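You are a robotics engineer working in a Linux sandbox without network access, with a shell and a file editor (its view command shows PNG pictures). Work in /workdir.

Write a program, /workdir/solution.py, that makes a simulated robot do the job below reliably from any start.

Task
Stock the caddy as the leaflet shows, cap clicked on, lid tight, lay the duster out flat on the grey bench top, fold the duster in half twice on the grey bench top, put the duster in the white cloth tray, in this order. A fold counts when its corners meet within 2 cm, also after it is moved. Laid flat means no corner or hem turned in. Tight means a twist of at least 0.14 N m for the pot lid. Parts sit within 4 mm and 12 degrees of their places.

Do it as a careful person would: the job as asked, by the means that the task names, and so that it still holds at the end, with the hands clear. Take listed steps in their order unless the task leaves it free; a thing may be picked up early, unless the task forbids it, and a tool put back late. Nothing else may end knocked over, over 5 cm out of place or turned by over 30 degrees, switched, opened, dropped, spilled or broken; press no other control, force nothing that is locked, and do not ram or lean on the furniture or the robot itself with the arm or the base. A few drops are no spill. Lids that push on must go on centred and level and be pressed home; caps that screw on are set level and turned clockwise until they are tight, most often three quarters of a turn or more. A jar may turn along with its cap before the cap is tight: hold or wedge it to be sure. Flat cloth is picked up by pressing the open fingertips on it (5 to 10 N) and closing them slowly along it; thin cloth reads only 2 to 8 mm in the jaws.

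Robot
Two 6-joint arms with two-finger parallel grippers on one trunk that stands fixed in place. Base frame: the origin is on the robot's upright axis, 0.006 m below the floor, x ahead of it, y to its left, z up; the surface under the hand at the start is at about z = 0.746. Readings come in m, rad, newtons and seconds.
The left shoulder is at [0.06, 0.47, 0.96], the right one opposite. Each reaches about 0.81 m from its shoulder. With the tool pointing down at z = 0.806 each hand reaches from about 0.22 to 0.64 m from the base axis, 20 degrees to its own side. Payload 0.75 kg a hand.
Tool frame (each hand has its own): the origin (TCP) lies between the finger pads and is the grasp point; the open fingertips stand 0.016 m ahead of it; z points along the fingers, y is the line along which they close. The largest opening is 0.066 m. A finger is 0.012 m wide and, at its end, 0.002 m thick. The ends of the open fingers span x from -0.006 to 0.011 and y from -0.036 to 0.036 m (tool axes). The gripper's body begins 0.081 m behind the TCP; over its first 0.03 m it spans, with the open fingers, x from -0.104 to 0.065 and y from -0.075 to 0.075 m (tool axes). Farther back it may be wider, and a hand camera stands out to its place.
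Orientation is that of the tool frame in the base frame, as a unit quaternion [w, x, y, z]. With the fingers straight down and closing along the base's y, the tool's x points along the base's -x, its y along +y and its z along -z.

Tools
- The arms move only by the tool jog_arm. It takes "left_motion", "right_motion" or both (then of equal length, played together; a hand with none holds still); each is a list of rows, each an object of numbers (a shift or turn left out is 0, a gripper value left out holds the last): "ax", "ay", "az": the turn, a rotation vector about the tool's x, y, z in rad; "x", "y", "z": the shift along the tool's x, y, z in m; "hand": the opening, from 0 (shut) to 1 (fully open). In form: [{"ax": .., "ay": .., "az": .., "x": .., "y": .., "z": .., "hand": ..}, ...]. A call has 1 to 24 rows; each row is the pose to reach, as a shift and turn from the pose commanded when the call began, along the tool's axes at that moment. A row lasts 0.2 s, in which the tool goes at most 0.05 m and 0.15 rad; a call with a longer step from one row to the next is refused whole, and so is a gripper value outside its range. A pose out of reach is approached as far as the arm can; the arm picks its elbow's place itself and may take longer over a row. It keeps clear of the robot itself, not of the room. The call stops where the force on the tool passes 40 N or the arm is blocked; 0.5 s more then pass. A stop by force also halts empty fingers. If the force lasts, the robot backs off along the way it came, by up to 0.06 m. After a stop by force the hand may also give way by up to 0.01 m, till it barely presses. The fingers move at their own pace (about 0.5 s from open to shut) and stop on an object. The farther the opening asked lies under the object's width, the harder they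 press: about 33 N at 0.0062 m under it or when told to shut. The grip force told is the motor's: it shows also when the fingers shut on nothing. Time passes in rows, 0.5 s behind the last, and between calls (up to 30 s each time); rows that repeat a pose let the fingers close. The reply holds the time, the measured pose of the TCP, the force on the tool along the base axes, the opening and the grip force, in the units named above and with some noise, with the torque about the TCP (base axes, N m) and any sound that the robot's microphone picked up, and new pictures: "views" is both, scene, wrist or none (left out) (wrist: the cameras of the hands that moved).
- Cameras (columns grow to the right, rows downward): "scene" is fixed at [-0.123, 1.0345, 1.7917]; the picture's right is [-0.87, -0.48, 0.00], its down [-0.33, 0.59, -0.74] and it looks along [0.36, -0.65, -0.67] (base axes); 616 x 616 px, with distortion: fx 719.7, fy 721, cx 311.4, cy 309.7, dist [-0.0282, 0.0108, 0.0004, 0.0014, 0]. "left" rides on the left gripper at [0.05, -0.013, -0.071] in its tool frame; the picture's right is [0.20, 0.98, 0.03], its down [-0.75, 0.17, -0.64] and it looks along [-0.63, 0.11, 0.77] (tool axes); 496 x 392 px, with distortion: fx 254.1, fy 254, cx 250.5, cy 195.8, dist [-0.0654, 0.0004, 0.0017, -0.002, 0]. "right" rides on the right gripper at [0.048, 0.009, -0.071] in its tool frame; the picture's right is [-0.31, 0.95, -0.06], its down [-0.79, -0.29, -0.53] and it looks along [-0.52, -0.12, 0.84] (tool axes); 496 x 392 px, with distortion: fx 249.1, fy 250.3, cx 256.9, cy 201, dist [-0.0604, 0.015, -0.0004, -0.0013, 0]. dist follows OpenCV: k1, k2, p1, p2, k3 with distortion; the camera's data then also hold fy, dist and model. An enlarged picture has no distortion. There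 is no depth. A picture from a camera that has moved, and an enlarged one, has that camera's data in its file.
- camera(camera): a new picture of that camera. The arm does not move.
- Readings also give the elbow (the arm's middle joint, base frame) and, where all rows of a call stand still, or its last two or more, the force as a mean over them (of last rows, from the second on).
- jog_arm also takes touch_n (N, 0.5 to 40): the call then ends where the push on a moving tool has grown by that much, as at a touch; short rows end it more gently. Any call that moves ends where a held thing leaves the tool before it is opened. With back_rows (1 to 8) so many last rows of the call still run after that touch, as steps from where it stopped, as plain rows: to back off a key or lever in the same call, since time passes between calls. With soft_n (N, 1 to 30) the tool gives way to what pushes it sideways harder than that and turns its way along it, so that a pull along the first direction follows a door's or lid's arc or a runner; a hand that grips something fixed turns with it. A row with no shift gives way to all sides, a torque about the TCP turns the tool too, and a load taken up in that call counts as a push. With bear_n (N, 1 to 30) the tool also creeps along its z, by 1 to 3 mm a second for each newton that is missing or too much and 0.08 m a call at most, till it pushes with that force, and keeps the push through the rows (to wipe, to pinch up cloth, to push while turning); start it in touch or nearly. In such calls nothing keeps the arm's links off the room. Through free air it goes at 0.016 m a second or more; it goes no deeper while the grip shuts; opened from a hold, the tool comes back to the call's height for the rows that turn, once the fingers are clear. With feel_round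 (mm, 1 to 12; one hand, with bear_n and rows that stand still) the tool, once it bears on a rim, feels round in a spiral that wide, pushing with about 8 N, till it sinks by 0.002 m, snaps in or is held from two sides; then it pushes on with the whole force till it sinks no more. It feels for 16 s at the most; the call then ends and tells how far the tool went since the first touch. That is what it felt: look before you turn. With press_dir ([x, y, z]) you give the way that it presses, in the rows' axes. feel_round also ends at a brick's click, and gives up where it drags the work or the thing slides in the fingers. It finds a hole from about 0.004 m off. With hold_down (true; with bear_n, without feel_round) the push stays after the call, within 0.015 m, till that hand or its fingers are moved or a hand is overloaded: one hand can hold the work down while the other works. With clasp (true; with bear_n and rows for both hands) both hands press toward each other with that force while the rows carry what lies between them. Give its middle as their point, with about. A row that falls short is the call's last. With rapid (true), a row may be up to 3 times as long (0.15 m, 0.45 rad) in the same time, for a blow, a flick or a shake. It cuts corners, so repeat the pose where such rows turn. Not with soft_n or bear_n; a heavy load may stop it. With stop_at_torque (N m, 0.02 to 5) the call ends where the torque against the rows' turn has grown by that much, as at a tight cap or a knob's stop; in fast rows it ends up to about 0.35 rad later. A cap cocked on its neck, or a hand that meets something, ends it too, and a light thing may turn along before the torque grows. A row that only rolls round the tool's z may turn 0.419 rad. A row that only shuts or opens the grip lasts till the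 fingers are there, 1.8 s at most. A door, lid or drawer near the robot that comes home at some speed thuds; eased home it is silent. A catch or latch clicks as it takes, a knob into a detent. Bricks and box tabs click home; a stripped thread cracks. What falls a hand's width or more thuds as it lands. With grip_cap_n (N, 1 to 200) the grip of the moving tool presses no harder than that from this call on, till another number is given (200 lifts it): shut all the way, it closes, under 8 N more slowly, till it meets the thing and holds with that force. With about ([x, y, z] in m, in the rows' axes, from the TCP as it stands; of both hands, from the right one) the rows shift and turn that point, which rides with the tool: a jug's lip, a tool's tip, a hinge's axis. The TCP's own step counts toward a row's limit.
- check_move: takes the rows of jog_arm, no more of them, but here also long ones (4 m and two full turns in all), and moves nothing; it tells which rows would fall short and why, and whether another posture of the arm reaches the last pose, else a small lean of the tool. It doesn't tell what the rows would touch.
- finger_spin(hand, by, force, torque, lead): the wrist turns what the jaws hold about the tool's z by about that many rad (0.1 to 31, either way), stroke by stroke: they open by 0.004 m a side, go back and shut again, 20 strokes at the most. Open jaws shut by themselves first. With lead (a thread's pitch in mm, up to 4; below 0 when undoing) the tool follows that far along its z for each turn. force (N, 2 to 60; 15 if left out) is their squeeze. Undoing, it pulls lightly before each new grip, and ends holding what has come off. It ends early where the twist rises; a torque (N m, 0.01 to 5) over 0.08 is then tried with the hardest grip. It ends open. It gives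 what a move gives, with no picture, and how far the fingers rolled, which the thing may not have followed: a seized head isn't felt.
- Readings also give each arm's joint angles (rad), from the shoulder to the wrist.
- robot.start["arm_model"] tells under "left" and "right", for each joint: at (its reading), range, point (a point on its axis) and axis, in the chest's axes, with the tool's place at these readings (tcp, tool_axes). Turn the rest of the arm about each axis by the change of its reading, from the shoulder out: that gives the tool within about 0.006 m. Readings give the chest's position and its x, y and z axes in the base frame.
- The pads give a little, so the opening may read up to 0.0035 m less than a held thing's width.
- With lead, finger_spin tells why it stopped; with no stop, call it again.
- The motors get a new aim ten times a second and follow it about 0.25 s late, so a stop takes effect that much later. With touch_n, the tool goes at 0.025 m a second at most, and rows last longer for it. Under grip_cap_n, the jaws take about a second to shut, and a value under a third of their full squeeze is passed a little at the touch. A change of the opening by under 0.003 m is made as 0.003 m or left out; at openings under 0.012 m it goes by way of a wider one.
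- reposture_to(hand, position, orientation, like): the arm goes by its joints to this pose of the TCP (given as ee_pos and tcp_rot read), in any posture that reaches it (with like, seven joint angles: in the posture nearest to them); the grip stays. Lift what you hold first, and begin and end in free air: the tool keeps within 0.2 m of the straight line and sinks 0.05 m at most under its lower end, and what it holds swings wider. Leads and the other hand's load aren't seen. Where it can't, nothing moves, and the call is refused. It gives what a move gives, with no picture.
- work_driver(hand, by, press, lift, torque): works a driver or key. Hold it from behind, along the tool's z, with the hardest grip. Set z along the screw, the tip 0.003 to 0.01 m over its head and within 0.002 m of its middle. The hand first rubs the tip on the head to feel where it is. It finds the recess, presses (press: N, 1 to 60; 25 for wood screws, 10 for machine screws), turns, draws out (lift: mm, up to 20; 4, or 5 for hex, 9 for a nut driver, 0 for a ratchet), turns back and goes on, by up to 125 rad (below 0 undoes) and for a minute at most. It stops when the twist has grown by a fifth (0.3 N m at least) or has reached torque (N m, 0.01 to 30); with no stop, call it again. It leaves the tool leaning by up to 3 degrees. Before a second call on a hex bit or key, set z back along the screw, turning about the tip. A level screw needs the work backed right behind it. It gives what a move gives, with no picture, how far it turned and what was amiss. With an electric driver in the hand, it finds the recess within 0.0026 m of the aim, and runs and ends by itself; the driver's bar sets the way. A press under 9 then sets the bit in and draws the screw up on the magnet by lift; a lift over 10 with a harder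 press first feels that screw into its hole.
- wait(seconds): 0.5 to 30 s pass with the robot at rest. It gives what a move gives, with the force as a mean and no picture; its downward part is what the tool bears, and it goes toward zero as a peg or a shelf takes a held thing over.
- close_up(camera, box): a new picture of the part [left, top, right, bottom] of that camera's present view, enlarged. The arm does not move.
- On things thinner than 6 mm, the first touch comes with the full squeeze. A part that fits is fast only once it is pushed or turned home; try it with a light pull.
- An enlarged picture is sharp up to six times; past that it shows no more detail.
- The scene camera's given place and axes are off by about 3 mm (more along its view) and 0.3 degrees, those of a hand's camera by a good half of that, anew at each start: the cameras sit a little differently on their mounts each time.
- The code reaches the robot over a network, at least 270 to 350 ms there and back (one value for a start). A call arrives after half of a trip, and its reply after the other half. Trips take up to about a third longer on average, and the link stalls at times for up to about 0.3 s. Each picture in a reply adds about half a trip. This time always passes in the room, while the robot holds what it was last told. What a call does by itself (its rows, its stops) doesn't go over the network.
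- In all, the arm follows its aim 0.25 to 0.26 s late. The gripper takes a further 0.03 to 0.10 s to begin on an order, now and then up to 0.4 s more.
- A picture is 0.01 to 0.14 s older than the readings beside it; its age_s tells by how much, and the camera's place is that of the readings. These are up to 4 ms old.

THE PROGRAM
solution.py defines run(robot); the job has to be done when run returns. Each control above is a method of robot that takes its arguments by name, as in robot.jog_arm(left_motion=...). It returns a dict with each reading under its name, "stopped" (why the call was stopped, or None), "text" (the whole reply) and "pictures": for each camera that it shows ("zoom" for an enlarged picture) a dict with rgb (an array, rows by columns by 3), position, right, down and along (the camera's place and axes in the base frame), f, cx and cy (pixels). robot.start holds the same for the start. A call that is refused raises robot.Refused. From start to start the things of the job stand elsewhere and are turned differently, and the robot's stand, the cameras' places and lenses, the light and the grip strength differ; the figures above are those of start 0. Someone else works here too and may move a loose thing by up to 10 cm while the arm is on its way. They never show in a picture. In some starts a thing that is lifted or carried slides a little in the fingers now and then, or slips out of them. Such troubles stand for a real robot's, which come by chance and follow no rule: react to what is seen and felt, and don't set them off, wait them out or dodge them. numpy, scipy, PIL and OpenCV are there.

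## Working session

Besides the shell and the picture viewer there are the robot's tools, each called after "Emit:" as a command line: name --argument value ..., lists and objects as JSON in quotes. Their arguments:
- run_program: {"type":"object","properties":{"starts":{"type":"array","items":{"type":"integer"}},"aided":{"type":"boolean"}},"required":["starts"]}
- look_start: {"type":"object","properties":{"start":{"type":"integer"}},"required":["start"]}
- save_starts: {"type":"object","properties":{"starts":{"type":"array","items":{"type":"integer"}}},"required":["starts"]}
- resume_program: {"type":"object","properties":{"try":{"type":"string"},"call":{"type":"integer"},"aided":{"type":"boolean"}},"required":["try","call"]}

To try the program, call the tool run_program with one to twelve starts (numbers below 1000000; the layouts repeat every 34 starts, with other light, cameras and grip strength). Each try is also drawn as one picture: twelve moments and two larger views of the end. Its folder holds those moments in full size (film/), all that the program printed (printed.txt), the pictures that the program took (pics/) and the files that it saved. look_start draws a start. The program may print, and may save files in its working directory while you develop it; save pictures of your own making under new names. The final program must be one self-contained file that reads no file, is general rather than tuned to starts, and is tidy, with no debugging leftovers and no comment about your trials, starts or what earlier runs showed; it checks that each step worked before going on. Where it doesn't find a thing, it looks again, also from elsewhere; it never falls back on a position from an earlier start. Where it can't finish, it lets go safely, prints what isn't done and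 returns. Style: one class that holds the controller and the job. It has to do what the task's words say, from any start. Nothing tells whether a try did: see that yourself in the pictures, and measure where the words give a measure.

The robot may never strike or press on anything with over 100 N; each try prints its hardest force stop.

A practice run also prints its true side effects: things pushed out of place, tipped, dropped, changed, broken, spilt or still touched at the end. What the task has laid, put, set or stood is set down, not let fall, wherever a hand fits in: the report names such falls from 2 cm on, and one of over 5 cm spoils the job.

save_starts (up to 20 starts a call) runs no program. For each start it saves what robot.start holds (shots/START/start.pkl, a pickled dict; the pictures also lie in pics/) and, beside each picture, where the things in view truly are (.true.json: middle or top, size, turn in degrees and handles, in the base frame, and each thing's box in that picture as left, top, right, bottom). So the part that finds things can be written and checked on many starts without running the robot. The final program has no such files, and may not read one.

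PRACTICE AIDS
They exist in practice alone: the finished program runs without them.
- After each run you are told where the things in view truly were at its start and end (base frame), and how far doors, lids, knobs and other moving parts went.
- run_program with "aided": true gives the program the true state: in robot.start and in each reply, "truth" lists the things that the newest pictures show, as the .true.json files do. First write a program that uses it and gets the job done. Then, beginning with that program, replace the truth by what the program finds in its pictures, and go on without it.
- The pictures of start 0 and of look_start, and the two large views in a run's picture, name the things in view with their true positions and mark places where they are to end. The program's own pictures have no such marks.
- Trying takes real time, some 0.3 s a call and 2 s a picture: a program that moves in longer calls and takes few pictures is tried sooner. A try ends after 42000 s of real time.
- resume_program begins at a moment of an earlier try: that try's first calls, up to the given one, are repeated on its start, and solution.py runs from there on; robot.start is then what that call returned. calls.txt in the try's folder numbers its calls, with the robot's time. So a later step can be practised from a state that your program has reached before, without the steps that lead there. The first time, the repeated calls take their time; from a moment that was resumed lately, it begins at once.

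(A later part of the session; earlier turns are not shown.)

```bash
cd /workdir && sed -n 1,300p src/70_cloth.py
```

```text
    # ------------------------------------------------------------ room for the duster

    def towing(self, name, shift):
        """How to tow the caddy by the can or the pot's lid: (tool pose, opening) or None."""
        hand, here, skip = self.stocker, self.place["caddy"], (name, SEATS[name][0])
        holds = [self.best_hold(hand, (name, grip_of(TOW_AT[name], lean)), skip) for lean in LEANS]
        self.move_caddy(shifted(here, shift))
        options = [(ease + later - 0.5 * np.arccos(-tool[2, 2]), tool, width) for ease, tool, width in filter(None, holds)
                   for later in [self.ease(hand, shifted(tool, shift), width, skip)] if later is not None
                   and np.abs(self.posture(hand, tool) - self.posture(hand, shifted(tool, shift))).max() < 1.3]
        self.move_caddy(here)
        return max(options, key=lambda option: option[0])[1:] if options else None

    def tow_caddy(self, name, shift, tool, width):
        hand, before = self.stocker, self.seat(name)[:3, 3]
        self.travel(hand, self.posture(hand, shifted(tool, 0.085 * UP)), width)
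        self.track_caddy(self.look(hand, self.caddy_corners()))
        tool = shifted(tool, self.seat(name)[:3, 3] - before)
        self.approach(hand, tool, (0.01, 0.0))
        self.close_on(hand, name, self.seat(name))
        self.held[hand] = None
        self.lost["caddy"] = self.place["caddy"][:3, 3]
        self.slide(hand, shifted(tool, shift), 0.01, touching=True)
        self.note('towed', name, shift, (self.tool(hand) - shifted(tool, shift))[:3, 3] * 1000, self.force(hand))  #D
        self.move_caddy(shifted(self.place["caddy"], shift))
        self.slide(hand, self.tool(hand), touching=True)
        self.set_jaws(hand, width)
        self.slide(hand, shifted(self.tool(hand), 0.09 * UP))
        self.refind_caddy()
        del self.lost["caddy"]
        self.note('   now', self.place["caddy"][:3, 3], [(n, self.true(n)['centre'][2], self.true(n)['tilt'], self.true(n)['yaw']) for n in ('can', 'oil', 'cap', 'lid', 'pot', 'caddy') if self.true(n)])  #D

    def clear_site(self):
        """Choose where the duster is to lie flat, and draw the caddy aside if it is in the way."""
        ring = np.vstack([even_ring(box_corners(part * DUSTER_SIZE)[:4], 0.0447) for part in (1.0, 0.4)])
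        sites = np.array([pose(about_z(yaw), spot) for yaw in np.arange(-3, 4) * 0.1
                          for spot in level_grid(np.array([0.44, -0.02, self.level]), 0.15, 0.015).reshape(-1, 3)])
        rims = ring @ sites[:, :3, :3].transpose(0, 2, 1) + sites[:, None, :3, 3]

        def room(name, frame, enough):
            gaps = distance_to(name, frame, rims.reshape(-1, 3) + 0.003 * UP).reshape(len(sites), -1)
            return -np.maximum(enough - gaps.min(1), 0) ** 2

        reach = np.max([length(flat(sites[:, :3, 3] + sites[:, :3, :3] @ [0.11, -0.145 * SENSE[hand], 0] - SHOULDER[hand]))
                        for hand in HANDS], 0)
        merit = (sum(room(name, self.place[name], 0.07) for name in ("tray", "rest", "leaflet") if name in self.place)
                 - np.maximum(0.06 - self.bench_margin(rims).min(1), 0) ** 2 - 0.5 * np.maximum(reach - 0.58, 0) ** 2)
        caddy, options = self.place["caddy"], []
        for name, far, way in [("can", 0.0, 0.0), *itertools.product(TOW_AT, np.arange(0.04, 0.33, 0.04), np.arange(-3, 4) * 0.15)]:
            hole = np.r_[HOLES[SEATS[name][0]][:2], 0]
            shift = far * np.sign(hole[0]) * heading(bearing(caddy[:, 0]) + way)
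            ends = [shifted(caddy, shift) @ hinge(about_z(swerve), hole) for swerve in (0.0, way - hole[1] / hole[0])]
            edge = np.vstack([even_ring(self.caddy_corners(end)[:4], 0.02) for end in ends])
            if not far or (self.bench_margin(edge).min() > 0.02 and all(
                    distance_to(name, self.place[name], edge).min() > 0.025 for name in ("leaflet", "tray", "rest") if name in self.place)):
                total = merit + 0.6 * room("caddy", shifted(caddy, shift), 0.12)
                options.append((total.max() - 0.0006 * (far > 0) - 0.003 * far - 0.0008 * abs(way), name, shift, sites[total.argmax()]))
        for score, name, shift, self.site in sorted(options, key=lambda option: -option[0]):
            self.note('site', score * 1e3, shift, self.site[:3, 3], bearing(self.site[:, 0]))  #D
            if not shift.any():
                break
            towing = self.towing(name, shift)
            if towing:
                return self.tow_caddy(name, shift, *towing)

    # ------------------------------------------------------------ handling cloth

    def cloth_share(self, view, spots):
        """How much like the duster some places on the bench look."""
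        pixels = project(view, spots)
        share = sample(tint(view, "cloth"), pixels)
        for name in ("rest", "oil", "rod", "brush"):
            if name in self.place:
                hull = cv2.convexHull(project(view, self.extent(name, margin=0.004)).clip(-9999, 9999).astype(np.int32))
                share *= sample(cv2.fillConvexPoly(np.ones(view["size"][::-1], np.float32), hull, 0), pixels)
        return share * ~self.on_leaflet(view, spots.reshape(-1, 3)).reshape(share.shape)

    def see_duster(self):
        """The duster's rim on the bench: what both the scene camera and the right hand's camera see covered."""
        for half in (0.27, 0.27, 0.45, 0.3):
            centre = flat(self.place["duster"][:3, 3]) + self.level * UP
            grid, aside = level_grid(centre + 0.002 * UP, half, 0.0015), centre - 0.09 * EY
            self.park(level_grid(centre, 0.22, 0.04).reshape(-1, 3),
                      self.outlook("right", aside, 0.4, np.pi / 2 - bearing(aside - SHOULDER["right"])))
            view, second = self.look("scene", centre + half * heading(np.arange(12) * np.pi / 6)), self.look("right")
            bare = cv2.erode(ramp(second["hsv"][..., 2], 0.55, 0.7), np.ones((5, 5))) * (1 - tint(second, "cloth"))
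            share = np.minimum(self.cloth_share(view, grid), 1 - sample(bare, project(second, grid)))
            rim = rim_of(share, grid - 0.002 * UP)
            if rim is None:
                continue
            self.place["duster"] = pose(self.place["duster"][:3, :3], (rim.min(0) + rim.max(0)) / 2)
            if in_picture(view, project(view, rim), 5).all() and np.abs(rim - centre).max() < half - 0.005:
                self.cloth_note(view, rim)  #D
                return rim
        raise RuntimeError("the duster was not found")

    def tips(self, hand):
        """The pose of the fingertips."""
        return self.tool(hand) @ pose(np.eye(3), TIPS)

    def sweep(self, stops, step=0.02, widths=None, touching=True):
        """Move the fingertips of one or both hands, in step, through some poses."""
        stops = [{hand: self.tips(hand) for hand in stops[0]}, *stops]
        moves = np.array([[six_of(inverse(a[hand]) @ b[hand]) for hand in a] for a, b in zip(stops, stops[1:])])
        rows = np.r_[0, np.cumsum(np.maximum(length(moves[..., :3]) / 0.12, length(moves[..., 3:]) / step).max(1) + 1e-6)]
        paths = {hand: [] for hand in stops[0]}
        for part, hand in itertools.product(np.interp(self.eased(rows[-1]) * rows[-1], rows, range(len(rows))), paths):
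            index = min(int(part), len(moves) - 1)
            frame = between(stops[index][hand], stops[index + 1][hand], part - index)
            paths[hand].append(self.posture(hand, self.within_reach(hand, frame[:3, :3], frame[:3, 3])))
        self.follow(paths, widths, touching)

    def stance(self, hand, spot, across, moves=(), wall=None):
        """The best pose of fingertips that stand level round a spot, close along a way and can make some moves.

        A wall is a frame whose x-z plane the hand must not cross.  Gives (merit, pose) or None.
        """
        options = []
        for flip, lean in itertools.product((-1, 1), np.arange(-6, 7) * 0.14):
            tips = pose(pointing_down(bearing(across) + flip * np.pi / 2, lean), spot)
            tools = [move @ tips @ pose(np.eye(3), -TIPS) for move in (np.eye(4), *moves)]
            if wall is not None and max((SENSE[hand] * carry(inverse(wall) @ tool, hand_points(0.02))[:, 1]).max()
                                        for tool in tools) > -0.006:
                continue
            eases = [self.ease(hand, tool, 0.05, ()) for tool in tools]
            if None not in eases and np.ptp([self.posture(hand, tool) for tool in tools], axis=0).max() < 2.6:
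                options.append((np.mean(eases) - 0.6 * abs(lean) - 0.3 * SENSE[hand] * tips[1, 0], tips))
        return max(options, key=lambda option: option[0], default=None)

    def press(self, rows, widths, force):
        """Take the fingertips through rows of stances and openings while they bear on the bench."""
        aims = {}
        for hand in rows[0]:
            path = [self.posture(hand, stances[hand] @ pose(np.eye(3), -TIPS)) for stances in rows]
            aims[hand] = self.lead(hand, path) + [self.strain(hand, q, force * ramp(i, -1, 1)) for i, q in enumerate(path)]
        self.play(aims, dict.fromkeys(aims, widths))

    def stroke(self, stances, widths, force, outward=None):
        """Move the fingertips along the cloth: both alike, or the outward one while the other stays."""
        self.press([self.raised(stances, 0.0, outward, width / 2) for width in widths], widths, force)

    def holds_cloth(self, hand):
        return 0.0008 < self.width(hand) < 0.02

    def check_hold(self, hands):
        if not all(map(self.holds_cloth, hands)):
            raise RuntimeError("the duster slipped out of the fingers")

    @staticmethod
    def raised(stances, height, moves=None, part=1.0):
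        return {hand: shifted(tips, height * UP + part * (moves or {}).get(hand, 0.0)) for hand, tips in stances.items()}

    def hover_over(self, stances, width, beside=False):
        """Go to some poses of the fingertips; a hand that goes alone sends the other away, unless it is to work beside it."""
        goals = {hand: self.posture(hand, self.within_reach(hand, tips[:3, :3], tips[:3, 3])) for hand, tips in stances.items()}
        if len(goals) == 1 and not beside:
            return self.travel(*goals.popitem(), width)
        self.follow({hand: self.route(hand, q) for hand, q in goals.items()}, dict.fromkeys(goals, width))

    def take_aim(self, stances, rim):
        """Come over some stances and correct them by how each hand's own camera sees the duster's rim."""
        self.hover_over(self.raised(stances, 0.03, {hand: tips[:3, 2] for hand, tips in stances.items()}, -0.1), OPENING)
        edges, aimed = [(rim[::2] + 0.002 * UP, unit(np.roll(rim, -3, 0) - np.roll(rim, 3, 0))[::2], "cloth")], {}
        for hand, tips in stances.items():
            view = self.look(hand)
            frame = fit_pose([view], lambda eye: edges, np.eye(4), [0, 0, 0, 0.004, 0.004, 0], (0.016, 0.012, 0.008))[0]
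            grid = level_grid(tips[:3, 3], 0.012, 0.003)
            self.note('aim', hand, frame[:2, 3] * 1000, sample(tint(view, "cloth"), project(view, grid)).mean()); self.draw(view, lambda eye: edges, frame, 'aim')  #D
            if sample(tint(view, "cloth"), project(view, grid)).mean() < 0.3:
                raise RuntimeError("the duster is not where it was")
            aimed[hand] = frame @ tips
        return aimed

    def touch_down(self, stances, width, height=0.016):
        self.sweep([self.raised(stances, height)], 0.025, dict.fromkeys(stances, width), False)
        self.sweep([self.raised(stances, 0.002)], 0.008)

    def gather(self, stances, width, force, outward=None):
        """Shut the fingertips along the cloth: from both sides, or from outward to a finger that stays."""
        widths = np.r_[width, np.linspace(width, 0, 8)]
        self.stroke(stances, widths, force, outward)
        if max(map(self.width, stances)) > 0.012:
            self.press([stances] * 2, 0.0, force)
        self.press([self.raised(stances, 0.004)] * 2, 0.0, 0.0)
        for hand in stances: self.note('pinch', hand, width, force, self.width(hand), self.force(hand), (self.tips(hand) - stances[hand])[:3, 3] * 1000, stances[hand][:2, 3] * 1000, 'lean', np.arccos(-stances[hand][2, 2]))  #D

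    def pinch(self, stances, width, force, outward):
        """Take hold of flat cloth; a hand that stays empty tries again, wider and harder."""
        empty = stances
        for more in (0.0, 2.0, 4.0):
            self.touch_down(self.raised(empty, 0.0, outward, width / 2), width)
            self.gather(empty, width, force + more, outward)
            empty = {hand: tips for hand, tips in empty.items() if not self.holds_cloth(hand)}
            if not empty:
                break
            self.stroke(empty, np.linspace(0, width, 5), 2.0, outward)
            width = min(width + 0.006, OPENING)
        self.check_hold(stances)

    def rub(self, stances, frame, goal, width, force):
        """Draw and turn the fingertips, and the cloth under them, along the bench as a frame goes to a goal."""
        step = six_of(inverse(frame) @ goal)
        parts = np.r_[0, 0, self.eased(max(length(step[3:]) / 0.014, length(step[:3]) / 0.09))]
        self.touch_down(stances, width)
        self.press([{hand: between(frame, goal, part) @ inverse(frame) @ tips for hand, tips in stances.items()}
                    for part in parts], width, force)
        self.sweep([self.raised({hand: self.tips(hand) for hand in stances}, 0.07)], touching=False)

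    # ------------------------------------------------------------ spreading

    def site_corner(self, hand, side, inset=0.0):
        """A corner of the site: side is -1 for the near edge and 1 for the far one."""
        return carry(self.site, (DUSTER_SIZE / 2 - inset) * [side, -SENSE[hand], 0])

    def pull_out(self, rim):
        """Draw that end of a heap's near hem which is farther from its place toward it."""
        options = []
        for owner, hand, way in itertools.product(HANDS, HANDS, np.arange(6) * np.pi / 6):
            goal = self.site_corner(owner, -1, 0.035)
            index = (rim @ self.site[:3, :3] @ [-1.0, -0.6 * SENSE[owner], 0]).argmax()
            spot = rim[index] + 0.014 * unit(rim[index - 15] + rim[(index + 15) % len(rim)] - 2 * rim[index])
            stance = self.stance(hand, spot, heading(way), [pose(np.eye(3), part * (goal - spot)) for part in (0.5, 1.0)])
            if stance:
                options.append((stance[0] + 10 * length(goal - spot) - 0.5 * abs(heading(way) @ unit(spot - rim[index])),
                                hand, stance[1], goal - spot))
        if not options:
            raise RuntimeError("the duster is out of reach")
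        _, hand, tips, move = max(options, key=lambda option: option[0])
        self.note('PULL', hand, tips[:2, 3], move[:2])  #D
        self.take_aim({hand: tips}, rim)
        self.place["duster"] = shifted(self.place["duster"], move / 2)
        self.rub({hand: tips}, tips, shifted(tips, move), 0.012, 3.0)

    @staticmethod
    def corner_hold(hand, tips, outward, way, hanging, twist=0.0):
        """The orientation of a hand that has pinched a corner along its diagonal, as the duster lies (0) or hangs (1).

        The hem leads along a way.  A twist above zero tightens the hem, one below zero the duster's side.
        """
        aside = -SENSE[hand] * np.sign(way[0]) * np.cross(UP, way)
        diagonal = unit((1 - twist) * way + (1 + twist) * aside)
        return (turn((hanging * np.pi / 2 + max(twist, 0.0)) * np.cross(way, UP))
                @ turn(hanging * np.pi / 2 * np.cross(UP, diagonal)) @ swing(outward, diagonal) @ tips[:3, :3])

    def hem_grips(self, rim):
        """The best two corners to hang the duster by: stances, the ways to the tips and the site's side; or None."""
        corners, options = rim_corners(rim), []
        for first, second in itertools.permutations(corners, 2):
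            along = second[0] - first[0]
            inward = unit(np.cross(UP, along))
            beyond = -((rim - first[0]) @ inward).min()
            askew = abs(unit(along) @ self.site[:3, 0])
            if length(along) > 0.24 + 0.07 * askew ** 2 and beyond < 0.06:
                options.append((first[3] + second[3] + 2 * np.exp(-((length(along) - 0.35) / 0.06) ** 2)
                                - 25 * beyond - 1.5 * askew ** 2 + inward @ self.site[:3, 0], first, second, inward))
        for score, first, second, inward in sorted(options, key=lambda option: -option[0])[:3]:
            side, stances, outward = -np.sign(inward @ self.site[:3, 0]), {}, {}
            ends = [(first[0], first[2], first[1], first[3]), second]
            for hand, (tip, hem, flank, square) in zip(HANDS[::-int(side)], ends):
                if square < 0.4:
                    hem, flank = unit(first[0] + second[0] - 2 * tip), inward
                spots = tip + 0.02 * hem + 0.016 * flank + np.outer(np.arange(0, 0.02, 0.002), hem + flank)
                spot, outward[hand] = spots[np.minimum(ring_depth(rim, spots), 0.012).argmax()], -unit(hem + flank)
                goal = self.site_corner(hand, side, 0.03)
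                stances[hand] = self.stance(hand, spot, outward[hand], [
                    shifted(hinge(self.corner_hold(hand, np.eye(4), outward[hand], side * self.site[:3, 0], hanging), spot),
                            goal - spot + hanging * 0.2 * (UP - side * self.site[:3, 0])) for hanging in (0, 1)])
            self.note('hem', score, side, first[0][:2], first[3], second[0][:2], second[3], [bool(s) for s in stances.values()])  #D
            if all(stances.values()):
                return {hand: stance[1] for hand, stance in stances.items()}, outward, side
        return None

    def span(self):
        return length(self.tips("left")[:3, 3] - self.tips("right")[:3, 3])

    def hem_poses(self, site, span, back, height, hanging, twist=0.0):
        """The poses of fingertips that hold a hem so far back from its place on a site, and so high."""
        poses, (stances, outward, side) = {}, self.hem
        for hand in HANDS:
            spot = carry(site, [side * (DUSTER_SIZE[0] / 2 - HEM_INSET - back), -SENSE[hand] * span / 2, height])
            for part in np.linspace(hanging, 0, 8):
                poses[hand] = pose(self.corner_hold(hand, stances[hand], outward[hand], side * site[:3, 0], part, twist), spot)
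                q = self.posture(hand, self.within_reach(hand, poses[hand][:3, :3], spot))
                if self.clearance(hand, q, 0.0, ("duster", "bench")) > 0.012:
                    break
            if part < hanging: self.note('   less hanging', hand, back, height, hanging, part)  #D
        return poses

    def hang(self, rim, stances, outward, side):
        """Lift the duster by two corners and stretch the hem between them; gives the span of the hands."""
        self.hem, ways = (stances, outward, side), {hand: 1.5 * way for hand, way in outward.items()}
        self.pinch(self.raised(self.take_aim(stances, rim), 0.0, ways, -0.018), 0.036, 4.5, ways)
        self.snap('pinched', self.place["duster"][:3, 3], (0.2, 0.36, 0.02))  #D
        span, reached = max(self.span() - 0.02, 0.2), 0.0
        self.place["duster"] = self.site
        self.sweep([self.raised(stances, 0.08, outward, -0.04), self.hem_poses(self.site, span, 0.16, 0.3, 1, -0.15)], 0.025)
        while span < 0.4 and self.span() > reached + 0.009:
            self.check_hold(HANDS)
            span, reached = span + 0.018, self.span()
```

```bash
cd /workdir && sed -n 300,600p src/70_cloth.py; cat tmp/x6.py
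```

```text
            span, reached = span + 0.018, self.span()
            self.sweep([self.hem_poses(self.site, span, 0.16, 0.3, 1, -0.15)])
        self.note('   span', self.span(), self.force('left'), self.force('right'))  #D
        self.snap('hanging', self.site[:3, 3], (0.2, 0.4, 0.32))  #D
        self.check_hold(HANDS)
        return self.span()

    def lay_hem(self, site, span, stops):
        """Bring the held hem by way of some stops to its place on a site, and stroke its corners out."""
        stops = [*stops, (0.025, 0.055, 0.6, 0.18), (0.004, 0.025, 0.35, 0.15), (0.0, 0.004, 0)]
        self.sweep([self.hem_poses(site, span, *stop) for stop in stops], 0.016)
        self.snap('down', site[:3, 3], (0.3, span + 0.1, 0.02))  #D
        ends, side = self.hem_poses(site, span, 0.0, 0.0, 0), self.hem[2]
        ways = {hand: unit(side * site[:3, 0] - SENSE[hand] * site[:3, 1]) for hand in HANDS}
        self.stroke(ends, np.r_[0, np.linspace(0, 0.042, 7), 0.042], 3.0, ways)
        self.sweep([self.raised(ends, 0.07, ways, 0.021)], touching=False)

    def spread(self, rim):
        """Hang the duster by a hem and draw it over the site; if no hem shows, pull the heap wider."""
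        self.folds, grips = 0, self.hem_grips(rim)
        if not grips:
            return self.pull_out(rim)
        self.lay_hem(self.site, self.hang(rim, *grips), [
            (0.31, 0.28, 1, -0.15), (0.25, 0.225, 1, -0.15), (0.17, 0.16, 1), (0.09, 0.08, 0.85, 0.18)])

    # ------------------------------------------------------------ folding

    @staticmethod
    def lies_square(rim, folds):
        """Whether a rim is that of the duster with so many folds, with no corner or side dented."""
        box, (least, most, dent) = rim_box(rim), FOLDED[folds]
        sides = length(np.roll(box, -1, 0) - box).reshape(2, 2)
        return ((least < sides) & (sides < most)).all() and length(even_ring(box)[:, None] - rim).min(1).max() < dent

    @staticmethod
    def frame_of(rim, way):
        """The middle of an oblong rim, with x along the sides that are nearest to a way."""
        box = rim_box(rim)
        sides = np.roll(box, -1, 0) - box
        along = max(unit(sides - np.roll(sides, 2, 0)), key=lambda side: side @ way)
        return pose(about_z(bearing(along)), box.mean(0))

    def track(self, frame, rim, lying):
        """Where a frame has got to with the lying part of a rim that is given in it."""
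        edges = [(rim[lying] + 0.002 * UP, unit(np.roll(rim, -2, 0) - np.roll(rim, 2, 0))[lying], "cloth")]
        view = self.look("scene", carry(frame, 1.3 * rim))
        found, shares, _ = fit_pose([view], lambda eye: edges, frame, [0, 0, 0.02, 0.02, 0.015, 0], (0.04, 0.025, 0.012, 0.006))
        self.draw(view, lambda eye: edges, found, 'cloth'); self.note('cloth track', shares, six_of(inverse(frame) @ found)[2:5] * 1000, self.own())  #D
        return found

    def fold_lengthwise(self, rim):
        """Hang the duster by a long hem, lay the other half down the other way up, and the held half back over it."""
        grips = self.hem_grips(rim)
        if not grips:
            raise RuntimeError("the duster's corners are out of reach")
        span, side = self.hang(rim, *grips), grips[2]
        self.sweep([self.hem_poses(self.site, span, *stop) for stop in [
            (0.0, 0.28, 1, -0.15), (0.06, 0.225, 1, -0.15), (0.14, 0.16, 1, -0.1), (0.22, 0.09, 1, -0.1)]], 0.016)
        rim = even_ring(box_corners(DUSTER_SIZE)[:4])
        site = self.track(self.site @ pose(np.eye(3), -0.07 * side * EX), rim, side * rim[:, 0] > 0.04)
        self.lay_hem(site @ pose(np.eye(3), 0.004 * side * EX), span, [(0.16, 0.11, 1), (0.1, 0.1, 1), (0.06, 0.08, 0.85, 0.18)])
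        self.place["duster"], self.folds = site @ pose(about_z(-side * np.pi / 2), side * DUSTER_SIZE[0] / 4 * EX), 1

    @staticmethod
    def side_holds(corners, angle, out=0.0, height=0.0):
        """The poses of fingertips that hold a strip from the side, near its corners, as its end turns over by an angle."""
        holds, half = {}, DUSTER_SIZE[1] / 2
        rise = 0.002 + height + 0.004 * angle + 0.125 * np.sin(angle) + 0.033 * np.sin(angle) ** 4
        for hand, corner in corners.items():
            inward, upward = SENSE[hand] * EY, SENSE[hand] * UP
            along = unit(inward - 0.25 * EX)
            rotation = (about_y(min(angle, 0.9 * np.pi)) @ turn(0.77 * np.cos(angle) * np.cross(UP, inward))
                        @ np.column_stack([np.cross(upward, along), upward, along]))
            holds[hand] = corner @ pose(rotation, (half - (half - 0.023) * np.cos(angle)) * EX
                                        + (SIDE_DEPTH[hand] - out) * inward + rise * UP)
        return holds

    def arch_stance(self, corner):
        """How the right hand stands over a strip's end, beside its left corner and leaning away from it."""
        wall = corner @ pose(np.eye(3), -0.007 * EY)
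        return self.stance("right", carry(corner, [0.028, -0.027, 0]), corner[:3, 0], wall=wall)

    def folding_place(self):
        """Where on the site the once folded duster leaves both hands most room to turn its end over."""
        size, options = np.array([DUSTER_SIZE[1], DUSTER_SIZE[0] / 2, 0]), []
        for x, y, yaw in itertools.product(np.arange(0.42, 0.52, 0.015), np.arange(-4, 5) * 0.025, np.arange(-2, 3) * 0.15):
            frame = pose(about_z(yaw), [x, y, self.level])
            corners = {hand: frame @ pose(np.eye(3), size * [-0.5, -0.5 * SENSE[hand], 0]) for hand in HANDS}
            postures = [(hand, self.posture(hand, tips @ pose(np.eye(3), -TIPS))) for angle in np.linspace(0, np.pi, 7)
                        for hand, tips in self.side_holds(corners, angle, *np.cos(angle) ** 8 * np.array([0.035, 0.005])).items()]
            rim = carry(frame, even_ring(box_corners(size)[:4], 0.034))
            room = min(self.bench_margin(rim).min(), *(distance_to(name, place, rim).min() for name, place in self.place.items()
                                                       if name != "duster"))
            spare = min(joint_room(q) for _, q in postures)
            if room > 0.006 and spare > -0.05:
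                gap = min(self.clearance(hand, q, 0.03, ("duster", "bench")) for hand, q in postures)
                options.append((20 * min(gap, 0.03) + 5 * min(room, 0.025) + 2 * min(spare, 0.1)
                                - length(frame[:3, 3] - self.site[:3, 3]) - 0.2 * abs(yaw), gap, frame, corners["left"]))
        for _, gap, frame, corner in sorted(options, key=lambda option: -option[0]):
            if gap > 0.004 and self.arch_stance(corner):
                self.note('folding place', gap, frame[:2, 3], bearing(frame[:, 0]))  #D
                return frame
        raise RuntimeError("there is no room for the second fold")

    def swivel(self, rim, frame, goal):
        """Slide and turn the folded duster on the bench with both hands, so that a frame on it comes to a goal."""
        moves, stances = [between(frame, goal, part) @ inverse(frame) for part in (0.5, 1.0)], {}
        for hand in HANDS:
            spot = carry(frame, -0.11 * SENSE[hand] * np.sign(frame[1, 0] + goal[1, 0]) * EX)
            options = [self.stance(hand, spot, heading(way), moves) for way in np.arange(4) * np.pi / 4]
            if not any(options):
                raise RuntimeError("the duster is out of reach")
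            stances[hand] = max(filter(None, options), key=lambda option: option[0])[1]
        self.take_aim(stances, rim)
        self.place["duster"] = goal
        self.rub(stances, frame, goal, 0.03, 3.0)

    def take_sides(self, corners):
        """Take a strip's end from both sides: the open side through an arch that the other hand pushes up."""
        def opened(hand, out, ahead, height=0.0):
            tips = self.side_holds({hand: corners[hand]}, 0.0, out, height)[hand]
            return {hand: shifted(tips, ahead * corners[hand][:3, 0] + widths[0] / 2 * upper[hand])}

        holds, widths = self.side_holds(corners, 0.0), np.r_[np.linspace(0.027, 0, 6), 0]
        upper = {hand: SENSE[hand] * tips[:3, 1] for hand, tips in holds.items()}
        stance = self.arch_stance(corners["left"])
        if not stance:
            raise RuntimeError("the duster's corners are out of reach")
        along, left = corners["left"][:3, :2].T
        arch = {"right": pose(turn(-0.04 * left) @ stance[1][:3, :3], stance[1][:3, 3] + 0.002 * UP)}
        self.hover_over(self.raised(arch, 0.05), OPENING, True)
        self.touch_down(self.raised(arch, 0.002), OPENING)
        self.stroke(arch, np.r_[OPENING, OPENING, np.linspace(OPENING, 0.037, 5), 0.037], 3.0)
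        ahead = (self.tips("right") - holds["left"])[:3, 3] @ along
        self.sweep([opened("left", 0.038, ahead, 0.008)], 0.015, {"left": widths[0]}, False)
        self.sweep([opened("left", 0.03, ahead), opened("left", 0.012, ahead)], 0.006)
        self.peek('left', ahead)  #D
        self.stroke(arch, np.linspace(0.037, OPENING, 4), 1.0)
        self.sweep([self.raised(arch, height, {"right": left}, -far) for height, far in ((0.03, 0.025), (0.06, 0.12))], touching=False)
        self.peek('left')  #D
        self.sweep([opened("left", 0.006, 0.035), opened("left", 0.0, 0.0)], 0.007)
        self.peek('left')  #D
        self.stroke({"left": holds["left"]}, widths, 0.0, upper)
        self.peek('left')  #D
        self.check_hold(["left"])
        self.hover_over(opened("right", 0.04, 0.05, 0.02), widths[0], True)
        for deeper in (0.0, 0.006, 0.012):
            self.sweep([opened("right", 0.03, 0.025, 0.005), opened("right", 0.02, 0.05), opened("right", -deeper, 0.0)],
                       0.008, {"right": widths[0]})
            self.stroke(self.side_holds({"right": corners["right"]}, 0.0, -deeper), widths, 0.0, upper)
            self.peek('right', deeper)  #D
            if self.holds_cloth("right"):
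                break
        self.check_hold(HANDS)

    def fold_across(self, rim):
        """Turn the once folded duster to lie end on, its open side to the left, and then its near end over onto the far one."""
        frame, goal = self.frame_of(rim, self.place["duster"][:3, 0]), self.folding_place()
        if np.abs(six_of(inverse(goal) @ frame) / [1, 1, 0.12, 0.02, 0.02, 1]).max() > 1:
            return self.swivel(rim, frame, goal)
        self.mark('turned')  #D
        box, local = rim_box(rim), carry(inverse(frame), rim)
        corners = {hand: pose(frame[:3, :3], box[(box @ frame[:3, :3] @ [1, SENSE[hand], 0]).argmin()]) for hand in HANDS}
        holds, angles = self.side_holds(corners, 0.0), np.linspace(0, np.pi, 13)
        corners = {hand: tips @ inverse(holds[hand]) @ corners[hand] for hand, tips in self.take_aim(holds, rim).items()}
        self.take_sides(corners)
        self.sweep([self.side_holds(corners, angle) for angle in angles[1:7]], 0.014)
        move = self.track(frame, local, local[:, 0] > 0.07) @ pose(np.eye(3), [-0.002, 0.001, 0]) @ inverse(frame)
        corners = {hand: move @ corner for hand, corner in corners.items()}
        self.place["duster"], self.folds = move @ frame @ pose(about_z(np.pi), DUSTER_SIZE[1] / 4 * EX), 2
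        self.sweep([self.side_holds(corners, angle, 0.0, 0.014 * np.cos(angle) ** 4) for angle in angles[7:]], 0.014)
        for hand, height in (("right", 0.014), ("left", 0.004)):
            self.peek(hand)  #D
            stops = [self.side_holds({hand: corners[hand]}, np.pi, out, height + 0.8 * out) for out in (0.0, 0.03, 0.07)]
            self.sweep(stops[:1], 0.008)
            self.stroke(stops[0], np.array([0.0, 0.014, 0.02, 0.02]), 0.0, {hand: -SENSE[hand] * stops[0][hand][:3, 1]})
            self.sweep(stops[1:], 0.012, touching=False)

    def fold_duster(self):
        """Lay the duster out flat and fold it twice; each look at it tells what is to be done next."""
        for _ in range(14):
            rim = self.see_duster()
            self.mark('seen')  #D
            if self.folds == 2 and self.lies_square(rim, 2):
                return
            if self.folds and self.lies_square(rim, 1):
                self.fold_across(rim)
            elif self.lies_square(rim, 0):
                self.fold_lengthwise(rim)
            else:
                if self.folds: raise KeyError('bad fold')  #D
                self.spread(rim)
        raise RuntimeError("the duster is not folded")

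    # ------------------------------------------------------------ putting away

    def find_tray(self):
        """Take the tray's place and turn from above."""
        if "tray" not in self.place:
            self.locate("tray")
        guess = self.place["tray"]
        hand, outline = self.nearer_hand(guess[:3, 3]), outline_of("tray")
        views = [self.look("scene", self.extent("tray", margin=0.1))]
        if self.hover(hand, guess[:3, 3], 0.42):
            views.append(self.look(hand))
        centres = level_grid(guess[:3, 3], 0.11, 0.008).reshape(-1, 3)
        guesses = [frame @ pose(about_z(yaw), 0) for view in views for yaw in (0, np.pi / 2)
                   for _, frame in likely_poses(view, outline, centres, np.arange(0, np.pi, 0.08), 0.006)[:1]]
        score, frame = max((polish(views, outline, guess, [0, 0, 0.05, 0.008, 0.008, 0], 0 * UP) for guess in guesses),
                           key=lambda entry: entry[0])
        self.note('tray', score, self.miss('tray', frame), np.degrees(bearing(frame[:, 0])))  #D
        for view in views: self.draw(view, outline, frame, 'tray')  #D
        self.place["tray"] = frame

    def shove(self, rim, hand, goal):
        """Slide and turn the folded duster with one hand, as far toward a pose as the arm allows."""
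        frame = self.frame_of(rim, self.place["duster"][:3, 0])
        step = six_of(inverse(frame) @ goal)
        for part in (1.0, 0.6, 0.3, 0.0):
            goal = frame @ nudge(step * [0, 0, part, 1, 1, 0])
            moves = [between(frame, goal, part) @ inverse(frame) for part in (0.5, 1.0)]
            options = [self.stance(hand, frame[:3, 3], heading(way), moves) for way in np.arange(8) * np.pi / 8]
            if any(options):
                stances = {hand: max(filter(None, options), key=lambda option: option[0])[1]}
                self.take_aim(stances, rim)
                self.place["duster"] = goal
                return self.rub(stances, frame, goal, 0.06, 3.0)
        raise RuntimeError("the duster is out of reach")

    def towpath(self, nose, via):
        """The poses of the folded duster's nose as it is towed by way of a place into the middle of the tray."""
        middle = self.place["tray"][:3, 3]
        way = unit(middle - via)
        for _ in range(3):
            stops = np.array([nose[:3, 3], carry(nose, 0.04 * EX), via, middle + 0.07 * way])
            gone = np.r_[0, np.cumsum(length(np.diff(stops, axis=0)))]
            spots = np.transpose([np.interp(np.linspace(0, gone[-1], 40), gone, column) for column in stops.T])
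            poses = [nose]
            for spot in spots[1:]:
                way = unit(spot - carry(poses[-1], -0.09 * EX))
                poses.append(pose(about_z(bearing(way)), spot))
        return poses

    def tow_duster(self, rim, hand):
        """Take the folded duster by its last crease and draw it over the rim into the tray."""
        tray, frame = self.place["tray"], self.frame_of(rim, self.place["duster"][:3, 0])
        nose = frame @ pose(np.eye(3), (DUSTER_SIZE[1] / 4 - 0.036) * EX)
        vias = tray[:3, 3] + np.vstack([far * heading(np.arange(48) * np.pi / 24) for far in (0.06, 0.1, 0.15, 0.2)])
        paths = [self.towpath(nose, via) for via in vias
                 if length(flat(via - SHOULDER[hand])) < 0.72 and unit(tray[:3, 3] - via) @ unit(via - nose[:3, 3]) > -0.2]
        heights = 0.008 + 0.04 * ramp(np.arange(40), -1, 4) * ramp(np.arange(40), 39, 34)
        for path in sorted(paths, key=lambda path: abs(path[-1][:3, 0] @ tray[:3, 1]) + 30 * length(path[20][:3, 3] - path[19][:3, 3])):
            moves = [shifted(stop, height * UP) @ inverse(nose) for stop, height in zip(path, heights)]
            stance = self.stance(hand, nose[:3, 3], nose[:3, 0], [shifted(move, 0.005 * UP) for move in moves[3::4]])
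            if stance:
                break
        else:
            raise RuntimeError("the tray is out of reach")
        self.note('tow', path[-1][:3, 0] @ tray[:3, 1], [p[:2, 3] for p in path[::13]], 'lean', np.arccos(-stance[1][2, 2]))  #D
        tips = shifted(self.take_aim({hand: stance[1]}, rim)[hand], 0.005 * UP)
        self.pinch({hand: pose(turn(0.1 * nose[:3, 1]) @ tips[:3, :3], tips[:3, 3])}, 0.056, 3.0, {hand: 0.5 * nose[:3, 0]})
        self.snap('gripped', frame[:3, 3], (0.3, 0.2, 0.04))  #D
        self.place["duster"] = pose(path[-1][:3, :3], tray[:3, 3])
        self.sweep([{hand: move @ tips} for move in moves], 0.016)
        self.play({hand: [self.aim[hand]] * 3}, {hand: 0.04})
        self.sweep([self.raised({hand: self.tips(hand)}, 0.08)], touching=False)

    def see_in_tray(self, hand):
        """The duster's rim as a hand's camera sees it from above, if its middle is in the tray."""
        middle = self.place["tray"][:3, 3] + TRAY_FLOOR * UP
        if not self.hover(hand, middle, 0.36):
            raise RuntimeError("the tray is out of reach")
        view, grid = self.look(hand), level_grid(middle + 0.008 * UP, 0.24, 0.0015)
        self.place["tray"] = polish([view], outline_of("tray"), self.place["tray"], [0, 0, 0.03, 0.004, 0.004, 0], 0 * UP)[1]
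        rim = rim_of(self.cloth_share(view, grid), grid - 0.008 * UP)
        if rim is not None: self.cloth_note(view, rim)  #D
        return rim if rim is not None and length(rim.mean(0) - middle) < 0.08 else None

    def put_away(self):
        """Turn the folded duster's last crease toward the tray, tow it in and slide it clear of the walls."""
        self.find_tray()
        hand, tray = self.nearer_hand(self.place["tray"][:3, 3]), self.place["tray"]
        start = carry(self.site, [-0.01, -0.06 * SENSE[hand], 0])
        entry = min(carry(tray, [0.12 * EX, -0.12 * EX]), key=lambda end: length(end - start))
        start = pose(about_z(bearing(entry - start)), start)
        for _ in range(8):
            rim = self.see_in_tray(hand) if length(self.place["duster"][:3, 3] - tray[:3, 3]) < 0.1 else None
            if rim is not None:
                tray = self.place["tray"]
                self.note('in tray', outside_box(*carry(inverse(tray), rim).T[:2], TRAY_SIZE).max())  #D
                if outside_box(*carry(inverse(tray), rim).T[:2], TRAY_SIZE).max() < -0.006:
                    return
                self.shove(rim, hand, tray @ pose(about_z(np.pi * (tray[:3, 0] @ self.place["duster"][:3, 0] < 0)), 0))
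                continue
            rim = self.see_duster()
            miss = six_of(inverse(start) @ self.frame_of(rim, self.place["duster"][:3, 0]))
            if abs(miss[2]) < 0.3 and length(miss[3:]) < 0.04:
                self.tow_duster(rim, hand)
            else:
                self.shove(rim, hand, start)
        raise RuntimeError("the duster is not in the tray")
STATE='/workdir/runs/085_start4/state_472_seen.pkl'
def experiment(j):
    rim=j.see_duster();box=rim_box(rim);gaps=length(box[:,None]-rim);i=gaps.min(1).argmax();c=box[i];m=rim[gaps[i].argmin()];n=unit(c-m);d=length(c-m)
    j.note(box,c,m,n,d,j.bench)
    e=j.bench[:3,1]*-np.sign(j.bench[0,1]);edge=j.bench[:3,3]+e*BENCH_SIZE[1]/2
    spot=m-(d+.022)*n
    f=pose(about_z(bearing(n)),spot);g=spot+((edge-spot)@e-.012)*e+.07*np.cross(UP,e)*np.sign(np.cross(n,e)[2]);g=pose(about_z(bearing(e)),g)
    h='right';st={h:j.stance(h,spot,np.cross(UP,n),[g@inverse(f)])[1]}
    j.take_aim(st,rim);j.touch_down(st,.035)
    def go(a,b): j.press([{h:between(a,b,p)@inverse(f)@st[h]} for p in np.r_[0,0,j.eased(length((a-b)[:3,3])/.01)]],.035,3.)
    go(f,g);j.snap('out',g[:3,3],(.15,.15,.05));j.peek(h)
    a=g
    for far in (.02,.035,.05,.09):
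        b=shifted(g,-far*e);go(a,b);a=b;j.peek(h)
    j.sweep([j.raised({h:j.tips(h)},.07)],touching=False)
    j.see_duster()
```

```bash
cd /workdir && cat src/30_control.py src/35_plan.py
```

```text
class Job:
    """The controller of both arms and the job that they do."""

    def __init__(self, robot):
        self.robot = robot
        self.now = dict(robot.start)
        pictures = robot.start["pictures"]
        self.wide = dict(pictures)
        self.grey = {kind: np.full(3, 155.0) for kind in itertools.product(pictures, (False, True))}
        self.scene_frame = camera_pose(pictures["scene"])
        self.q = {hand: self.read_joints(hand) for hand in HANDS}
        self.aim = {hand: self.q[hand] - GRAVITY_LAG for hand in HANDS}
        self.going = {hand: np.zeros(6) for hand in HANDS}
        self.sag = {hand: GRAVITY_LAG for hand in HANDS}
        self.stand = {hand: np.eye(4) for hand in HANDS}
        self.zero = {hand: np.zeros(6) for hand in HANDS}
        self.mount = {hand: inverse(self.tool(hand)) @ camera_pose(pictures[hand]) for hand in HANDS}
        self.told_mount = dict(self.mount)
        self.level = BENCH_HEIGHT
        self.bench = None
        self.place = {}
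        self.seated = []
        self.held = {hand: None for hand in HANDS}
        self.lost = {}
        self.mishaps = 0
        self.lid_turn = 0.0
        self.stocker = "left"
        self.site = None
        self.hem = None
        self.folds = 0

    # ------------------------------------------------------------ readings

    def call(self, control, **arguments):
        reply = getattr(self.robot, control)(**arguments)
        self.now.update(reply)
        for hand in HANDS:
            if hand + "_ee_pos" in reply:
                self.q[hand] = self.read_joints(hand)
        return reply

    def read_joints(self, hand):
        """The joint readings, sharpened by the tool's position, which is told more finely."""
        q = np.array(self.now[hand + "_joint angles"])[JOINTS]
        rates = joint_rates(hand, q)[3:]
        miss = np.array(self.now[hand + "_ee_pos"]) - forward(hand, q)[:3, 3]
        return q + rates.T @ np.linalg.solve(rates @ rates.T + 0.1 * np.eye(3), miss)

    @staticmethod
    def sharpen(hand, q, tool):
        """The joint readings near q that give this reading of the tool's pose."""
        weights = np.repeat([0.3, 1.0], 3)
        here = inverse(forward(hand, q))
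        rates = np.array([six_of(here @ forward(hand, q + 1e-5 * step)) for step in np.eye(6)]) * weights / 1e-5
        return q + np.linalg.solve(rates @ rates.T + 1e-4 * np.eye(6), rates @ (six_of(here @ tool) * weights))

    def tool(self, hand, q=None):
        """Where the tool truly is, now or at these joint readings."""
        return self.stand[hand] @ forward(hand, (self.q[hand] if q is None else q) + self.zero[hand])

    def posture(self, hand, tool):
        """The joint readings at which the tool truly has this pose."""
        return backward(hand, inverse(self.stand[hand]) @ tool) - self.zero[hand]

    def width(self, hand):
        return self.now[hand + "_grip_width"]

    def force(self, hand):
        return np.array(self.now[hand + "_wrist_force"])

    # ------------------------------------------------------------ motion

    def lead(self, hand, path):
        """Aims that run ahead of a joint path by what gravity and friction will hold each joint back."""
        anchor, aims = self.q[hand], []
        for q in path:
            moved = ((q - anchor) * self.going[hand] > 0) | (np.abs(q - anchor) > 0.35 * FRICTION_LAG)
            self.going[hand] = np.where(moved, np.sign(q - anchor), self.going[hand])
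            anchor = np.where(moved, q, anchor)
            aims.append(q - self.sag[hand] + self.going[hand] * FRICTION_LAG)
        return np.array(aims)

    def strain(self, hand, q, force):
        """How far the aims must lie beyond a posture for the fingers to push straight down."""
        return -force * joint_rates(hand, q + self.zero[hand], PADS)[5] / STIFFNESS

    def play(self, aims, widths=None, **options):
        """Send joint aims for one or both arms as rows; gives the last reply."""
        aims = {hand: np.clip(path, JOINT_LOW - JOINT_SPARE, JOINT_HIGH + JOINT_SPARE) for hand, path in aims.items()}
        count = max(len(path) for path in aims.values())
        frames = {hand: [forward(hand, q) for q in [self.aim[hand], *path] + [path[-1]] * (count - len(path))]
                  for hand, path in aims.items()}
        rows = {hand: [] for hand in aims}
        for i in range(count):
            steps = [six_of(inverse(path[i]) @ path[i + 1]) for path in frames.values()]
            pieces = int(max(max(length(step[:3]) / 0.148, length(step[3:]) / 0.049) for step in steps)) + 1
            for hand, path in frames.items():
                opening = (widths or {}).get(hand)
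                opening = opening if opening is None else np.broadcast_to(opening, count)[i]
                rows[hand] += [(between(path[i], path[i + 1], (k + 1) / pieces), opening) for k in range(pieces)]
        origin = {hand: path[0] for hand, path in frames.items()}
        total = len(next(iter(rows.values())))
        for chunk in np.array_split(np.arange(total), -(-total // 24)):
            motions = {}
            for hand in aims:
                motions[hand + "_motion"] = [self.row(inverse(origin[hand]) @ rows[hand][i][0], rows[hand][i][1])
                                             for i in chunk]
                origin[hand] = rows[hand][chunk[-1]][0]
            reply = self.call("jog_arm", **motions, **options)
            reply["whole"] = not reply["stopped"] and "out of reach" not in reply["text"]
            if not reply["whole"]:
                break
        for hand, path in aims.items():
            self.aim[hand] = np.array(path[-1])
            if not reply["whole"]:
                self.aim[hand], self.sag[hand], self.going[hand] = self.q[hand], GRAVITY_LAG, np.zeros(6)
        return reply

    @staticmethod
    def row(step, opening=None):
        row = dict(zip(("ax", "ay", "az", "x", "y", "z"), map(float, six_of(step))))
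        if opening is not None:
            row["hand"] = float(np.clip(opening / OPENING, 0, 1))
        return row

    def follow(self, paths, widths=None, touching=False):
        """Move one or both arms along joint paths; in free air, learn how far they sag."""
        if any(q[1] > JOINT_HIGH[1] + 0.1 or q[2] < JOINT_LOW[2] - 0.2 for path in paths.values() for q in path):
            raise RuntimeError("a way leads out of reach")
        reply = self.play({hand: self.lead(hand, path) for hand, path in paths.items()}, widths)
        if reply["stopped"]:
            raise RuntimeError(reply["stopped"])
        if reply["whole"] and not touching:
            for hand in paths:
                sag = self.q[hand] - self.aim[hand] + self.going[hand] * FRICTION_LAG
                self.sag[hand] = sag - 0.5 * np.clip(sag - self.sag[hand], -0.005, 0.005)
                if (np.abs(sag - GRAVITY_LAG) > 0.025 + 2 * GRAVITY_LAG).any():
                    self.note('RESYNC', hand, sag * 1000)  #D
                    self.aim[hand], self.sag[hand] = self.aim[hand] + sag - GRAVITY_LAG, GRAVITY_LAG

    @staticmethod
    def eased(rows):
        """The parts of a way that its rows reach, with a soft start and end."""
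        steps = np.r_[0.5, np.ones(max(0, int(np.ceil(rows - 1.25)))), 0.55, 0.2]
        return np.cumsum(steps) / steps.sum()

    def joint_path(self, hand, start, end, step=0.045):
        frames = [forward(hand, q) for q in np.linspace(start, end, 7)]
        moves = np.array([six_of(inverse(a) @ b) for a, b in zip(frames, frames[1:])])
        rows = max(6 * length(moves[:, :3]).max() / 0.14, 6 * length(moves[:, 3:]).max() / step,
                   np.abs(end - start).max() / 0.25)
        return [start + part * (end - start) for part in self.eased(rows)]

    def straight_path(self, hand, start, end, step=0.02):
        move = six_of(inverse(start) @ end)
        rows = max(length(move[:3]) / 0.12, length(move[3:]) / step)
        return [self.posture(hand, between(start, end, part)) for part in self.eased(rows)]

    def slide(self, hand, goal, step=0.02, width=None, touching=False):
        self.follow({hand: self.straight_path(hand, self.tool(hand), goal, step)}, {hand: width}, touching)

    def approach(self, hand, goal, gaps, way=-UP):
        """Near a pose by stages, so that the arm learns its lag without turning back."""
        for gap in gaps:
            self.slide(hand, shifted(goal, -gap * way), 0.012)
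            miss = goal[:3, 3] - gap * way - self.tool(hand)[:3, 3]
            if length(miss) > 0.018 or (miss @ way > 0.005 and -self.force(hand) @ way > 8):
                raise RuntimeError("something is in the hand's way")

    def set_jaws(self, hand, width):
        return self.play({hand: [self.aim[hand]]}, {hand: width})

    def stir(self, hand, radius):
        """Swing the fingertips once round by the wrist alone."""
        tool = forward(hand, self.aim[hand])
        wrist = carry(tool, -HAND_LENGTH * UP)
        swings = radius / (HAND_LENGTH + 0.03) * heading(np.arange(10) * 0.7 + 900 * radius)
        self.play({hand: [backward(hand, hinge(turn(way), wrist) @ tool) for way in swings] + [self.aim[hand]]})

    def push(self, hand, force):
        """Push straight down for a moment; gives what was heard."""
        aim, strain = self.aim[hand], self.strain(hand, self.q[hand], force)
        parts = np.r_[np.linspace(0, 1, int(force / 3) + 2)[1:], 1, 1, 0.5, 0]
        return self.play({hand: aim + np.outer(parts, strain)})["text"]


    # ------------------------------------------------------------ keeping clear

    def clearance(self, hand, q, width=OPENING, skip=(), load=None):
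        """How near an arm and its load come to the robot's platform, the bench and the things on it."""
        tool = self.tool(hand, q)
        points = carry(tool, hand_points(width))
        told = np.vstack([points, carry(forward(hand, q), hand_points(width))])
        platform = np.maximum(told[:, 0] - PLATFORM_EDGE, told[:, 2] - PLATFORM_TOP).min()
        load = load or self.held[hand]
        if load:
            points = np.vstack([points, carry(tool @ load[1], body_points(load[0]))])
            skip = (*skip, load[0])
        forearm = self.arm_spine(hand, q)[8:14]
        girth = np.r_[np.zeros(len(points)), np.full(len(forearm), 0.04)]
        points = np.vstack([points, forearm[:, :3]])
        gaps = [distance_to(name, frame, points) for name, frame in self.place.items() if name not in skip]
        if "bench" not in skip:
            gaps.append(points[:, 2] - self.level)
        return min((np.min(gaps, 0) - girth).min(), platform)

    def arm_gap(self, postures):
        left, right = (self.arm_spine(hand, postures[hand]) for hand in HANDS)
        return (length(left[:, None, :3] - right[:, :3]) - left[:, 3:] - right[:, 3]).min()

    def route(self, hand, goal):
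        """A joint path to a posture: straight if that is clear, else by way of raised ones."""
        start = self.q[hand]
        wanted = min(0.04, 0.8 * self.clearance(hand, start), 0.8 * self.clearance(hand, goal))

        def raised(q, height, drawn):
            tool = self.tool(hand, q)
            back = unit(flat(SHOULDER[hand] - tool[:3, 3])) * drawn
            lifted = shifted(tool, max(0.0, self.level + height - tool[2, 3]) * UP + back)
            return np.clip(self.posture(hand, lifted), JOINT_LOW, JOINT_HIGH)

        detours = [[]] + [[raised(start, height, 0.0), raised((start + goal) / 2, height, drawn),
                           raised(goal, height, 0.0)] for drawn in (0.0, 0.12) for height in (0.2, 0.28, 0.36)]
        options = []
        for detour in detours:
            stops = [start, *detour, goal]
            path = [q for a, b in zip(stops, stops[1:]) if np.abs(a - b).max() > 0.003
                    for q in self.joint_path(hand, a, b)] or [goal]
            options.append((min(self.clearance(hand, q) for q in path), path))
            if options[-1][0] >= wanted:
                break
        return max(options, key=lambda option: option[0])[1]

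    def make_room(self, hand, postures, watch=None):
        """Take the other arm away if it is near these postures or hides the points to watch."""
        other = OTHER[hand]
        near = min(self.arm_gap({hand: q, other: self.q[other]}) for q in postures) < 0.04
        if near or (watch is not None and self.hidden(other, self.q[other], watch) > 0):
            spines = np.vstack([self.arm_spine(hand, q)[:, :3] for q in postures])
            self.follow({other: self.route(other, self.resting_posture(other, watch, spines))})

    def travel(self, hand, goal, width=None):
        path = self.route(hand, goal)
        self.make_room(hand, path)
        self.follow({hand: path}, {hand: width})

    def park(self, points, right=None):
        """Take both arms out of the scene camera's way to some points; the right one may be told where to."""
        goals = {hand: self.resting_posture(hand, points) for hand in HANDS}
        if right is not None and not self.hidden("right", right, points):
            goals["right"] = right
        paths = {hand: self.route(hand, q) for hand, q in goals.items() if np.abs(q - self.q[hand]).max() > 0.05}
        if paths:
            self.follow(paths, {hand: OPENING for hand in paths if not self.held[hand]})

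    def within_reach(self, hand, rotation, tips, level_jaws=False):
        """The pose with the fingertips at a place, leaned outward as far as the arm needs it."""
        tool = pose(rotation, tips - rotation @ TIPS)
        axis = np.cross(unit(flat(tips - SHOULDER[hand])), UP)
        if level_jaws:
            axis = rotation[:, 1] * np.sign(rotation[:, 1] @ axis)

        def strained(lean):
            q = self.posture(hand, hinge(turn(axis * lean), tips) @ tool)
            return q[1] > JOINT_HIGH[1] - 0.02 or q[2] < 0.68 or q[4] > 1.85

        lean = 0.0
        if strained(lean):
            for step in 0.6 * 0.5 ** np.arange(9):
                lean += step * strained(lean + step)
        return hinge(turn(axis * lean), tips) @ tool
```

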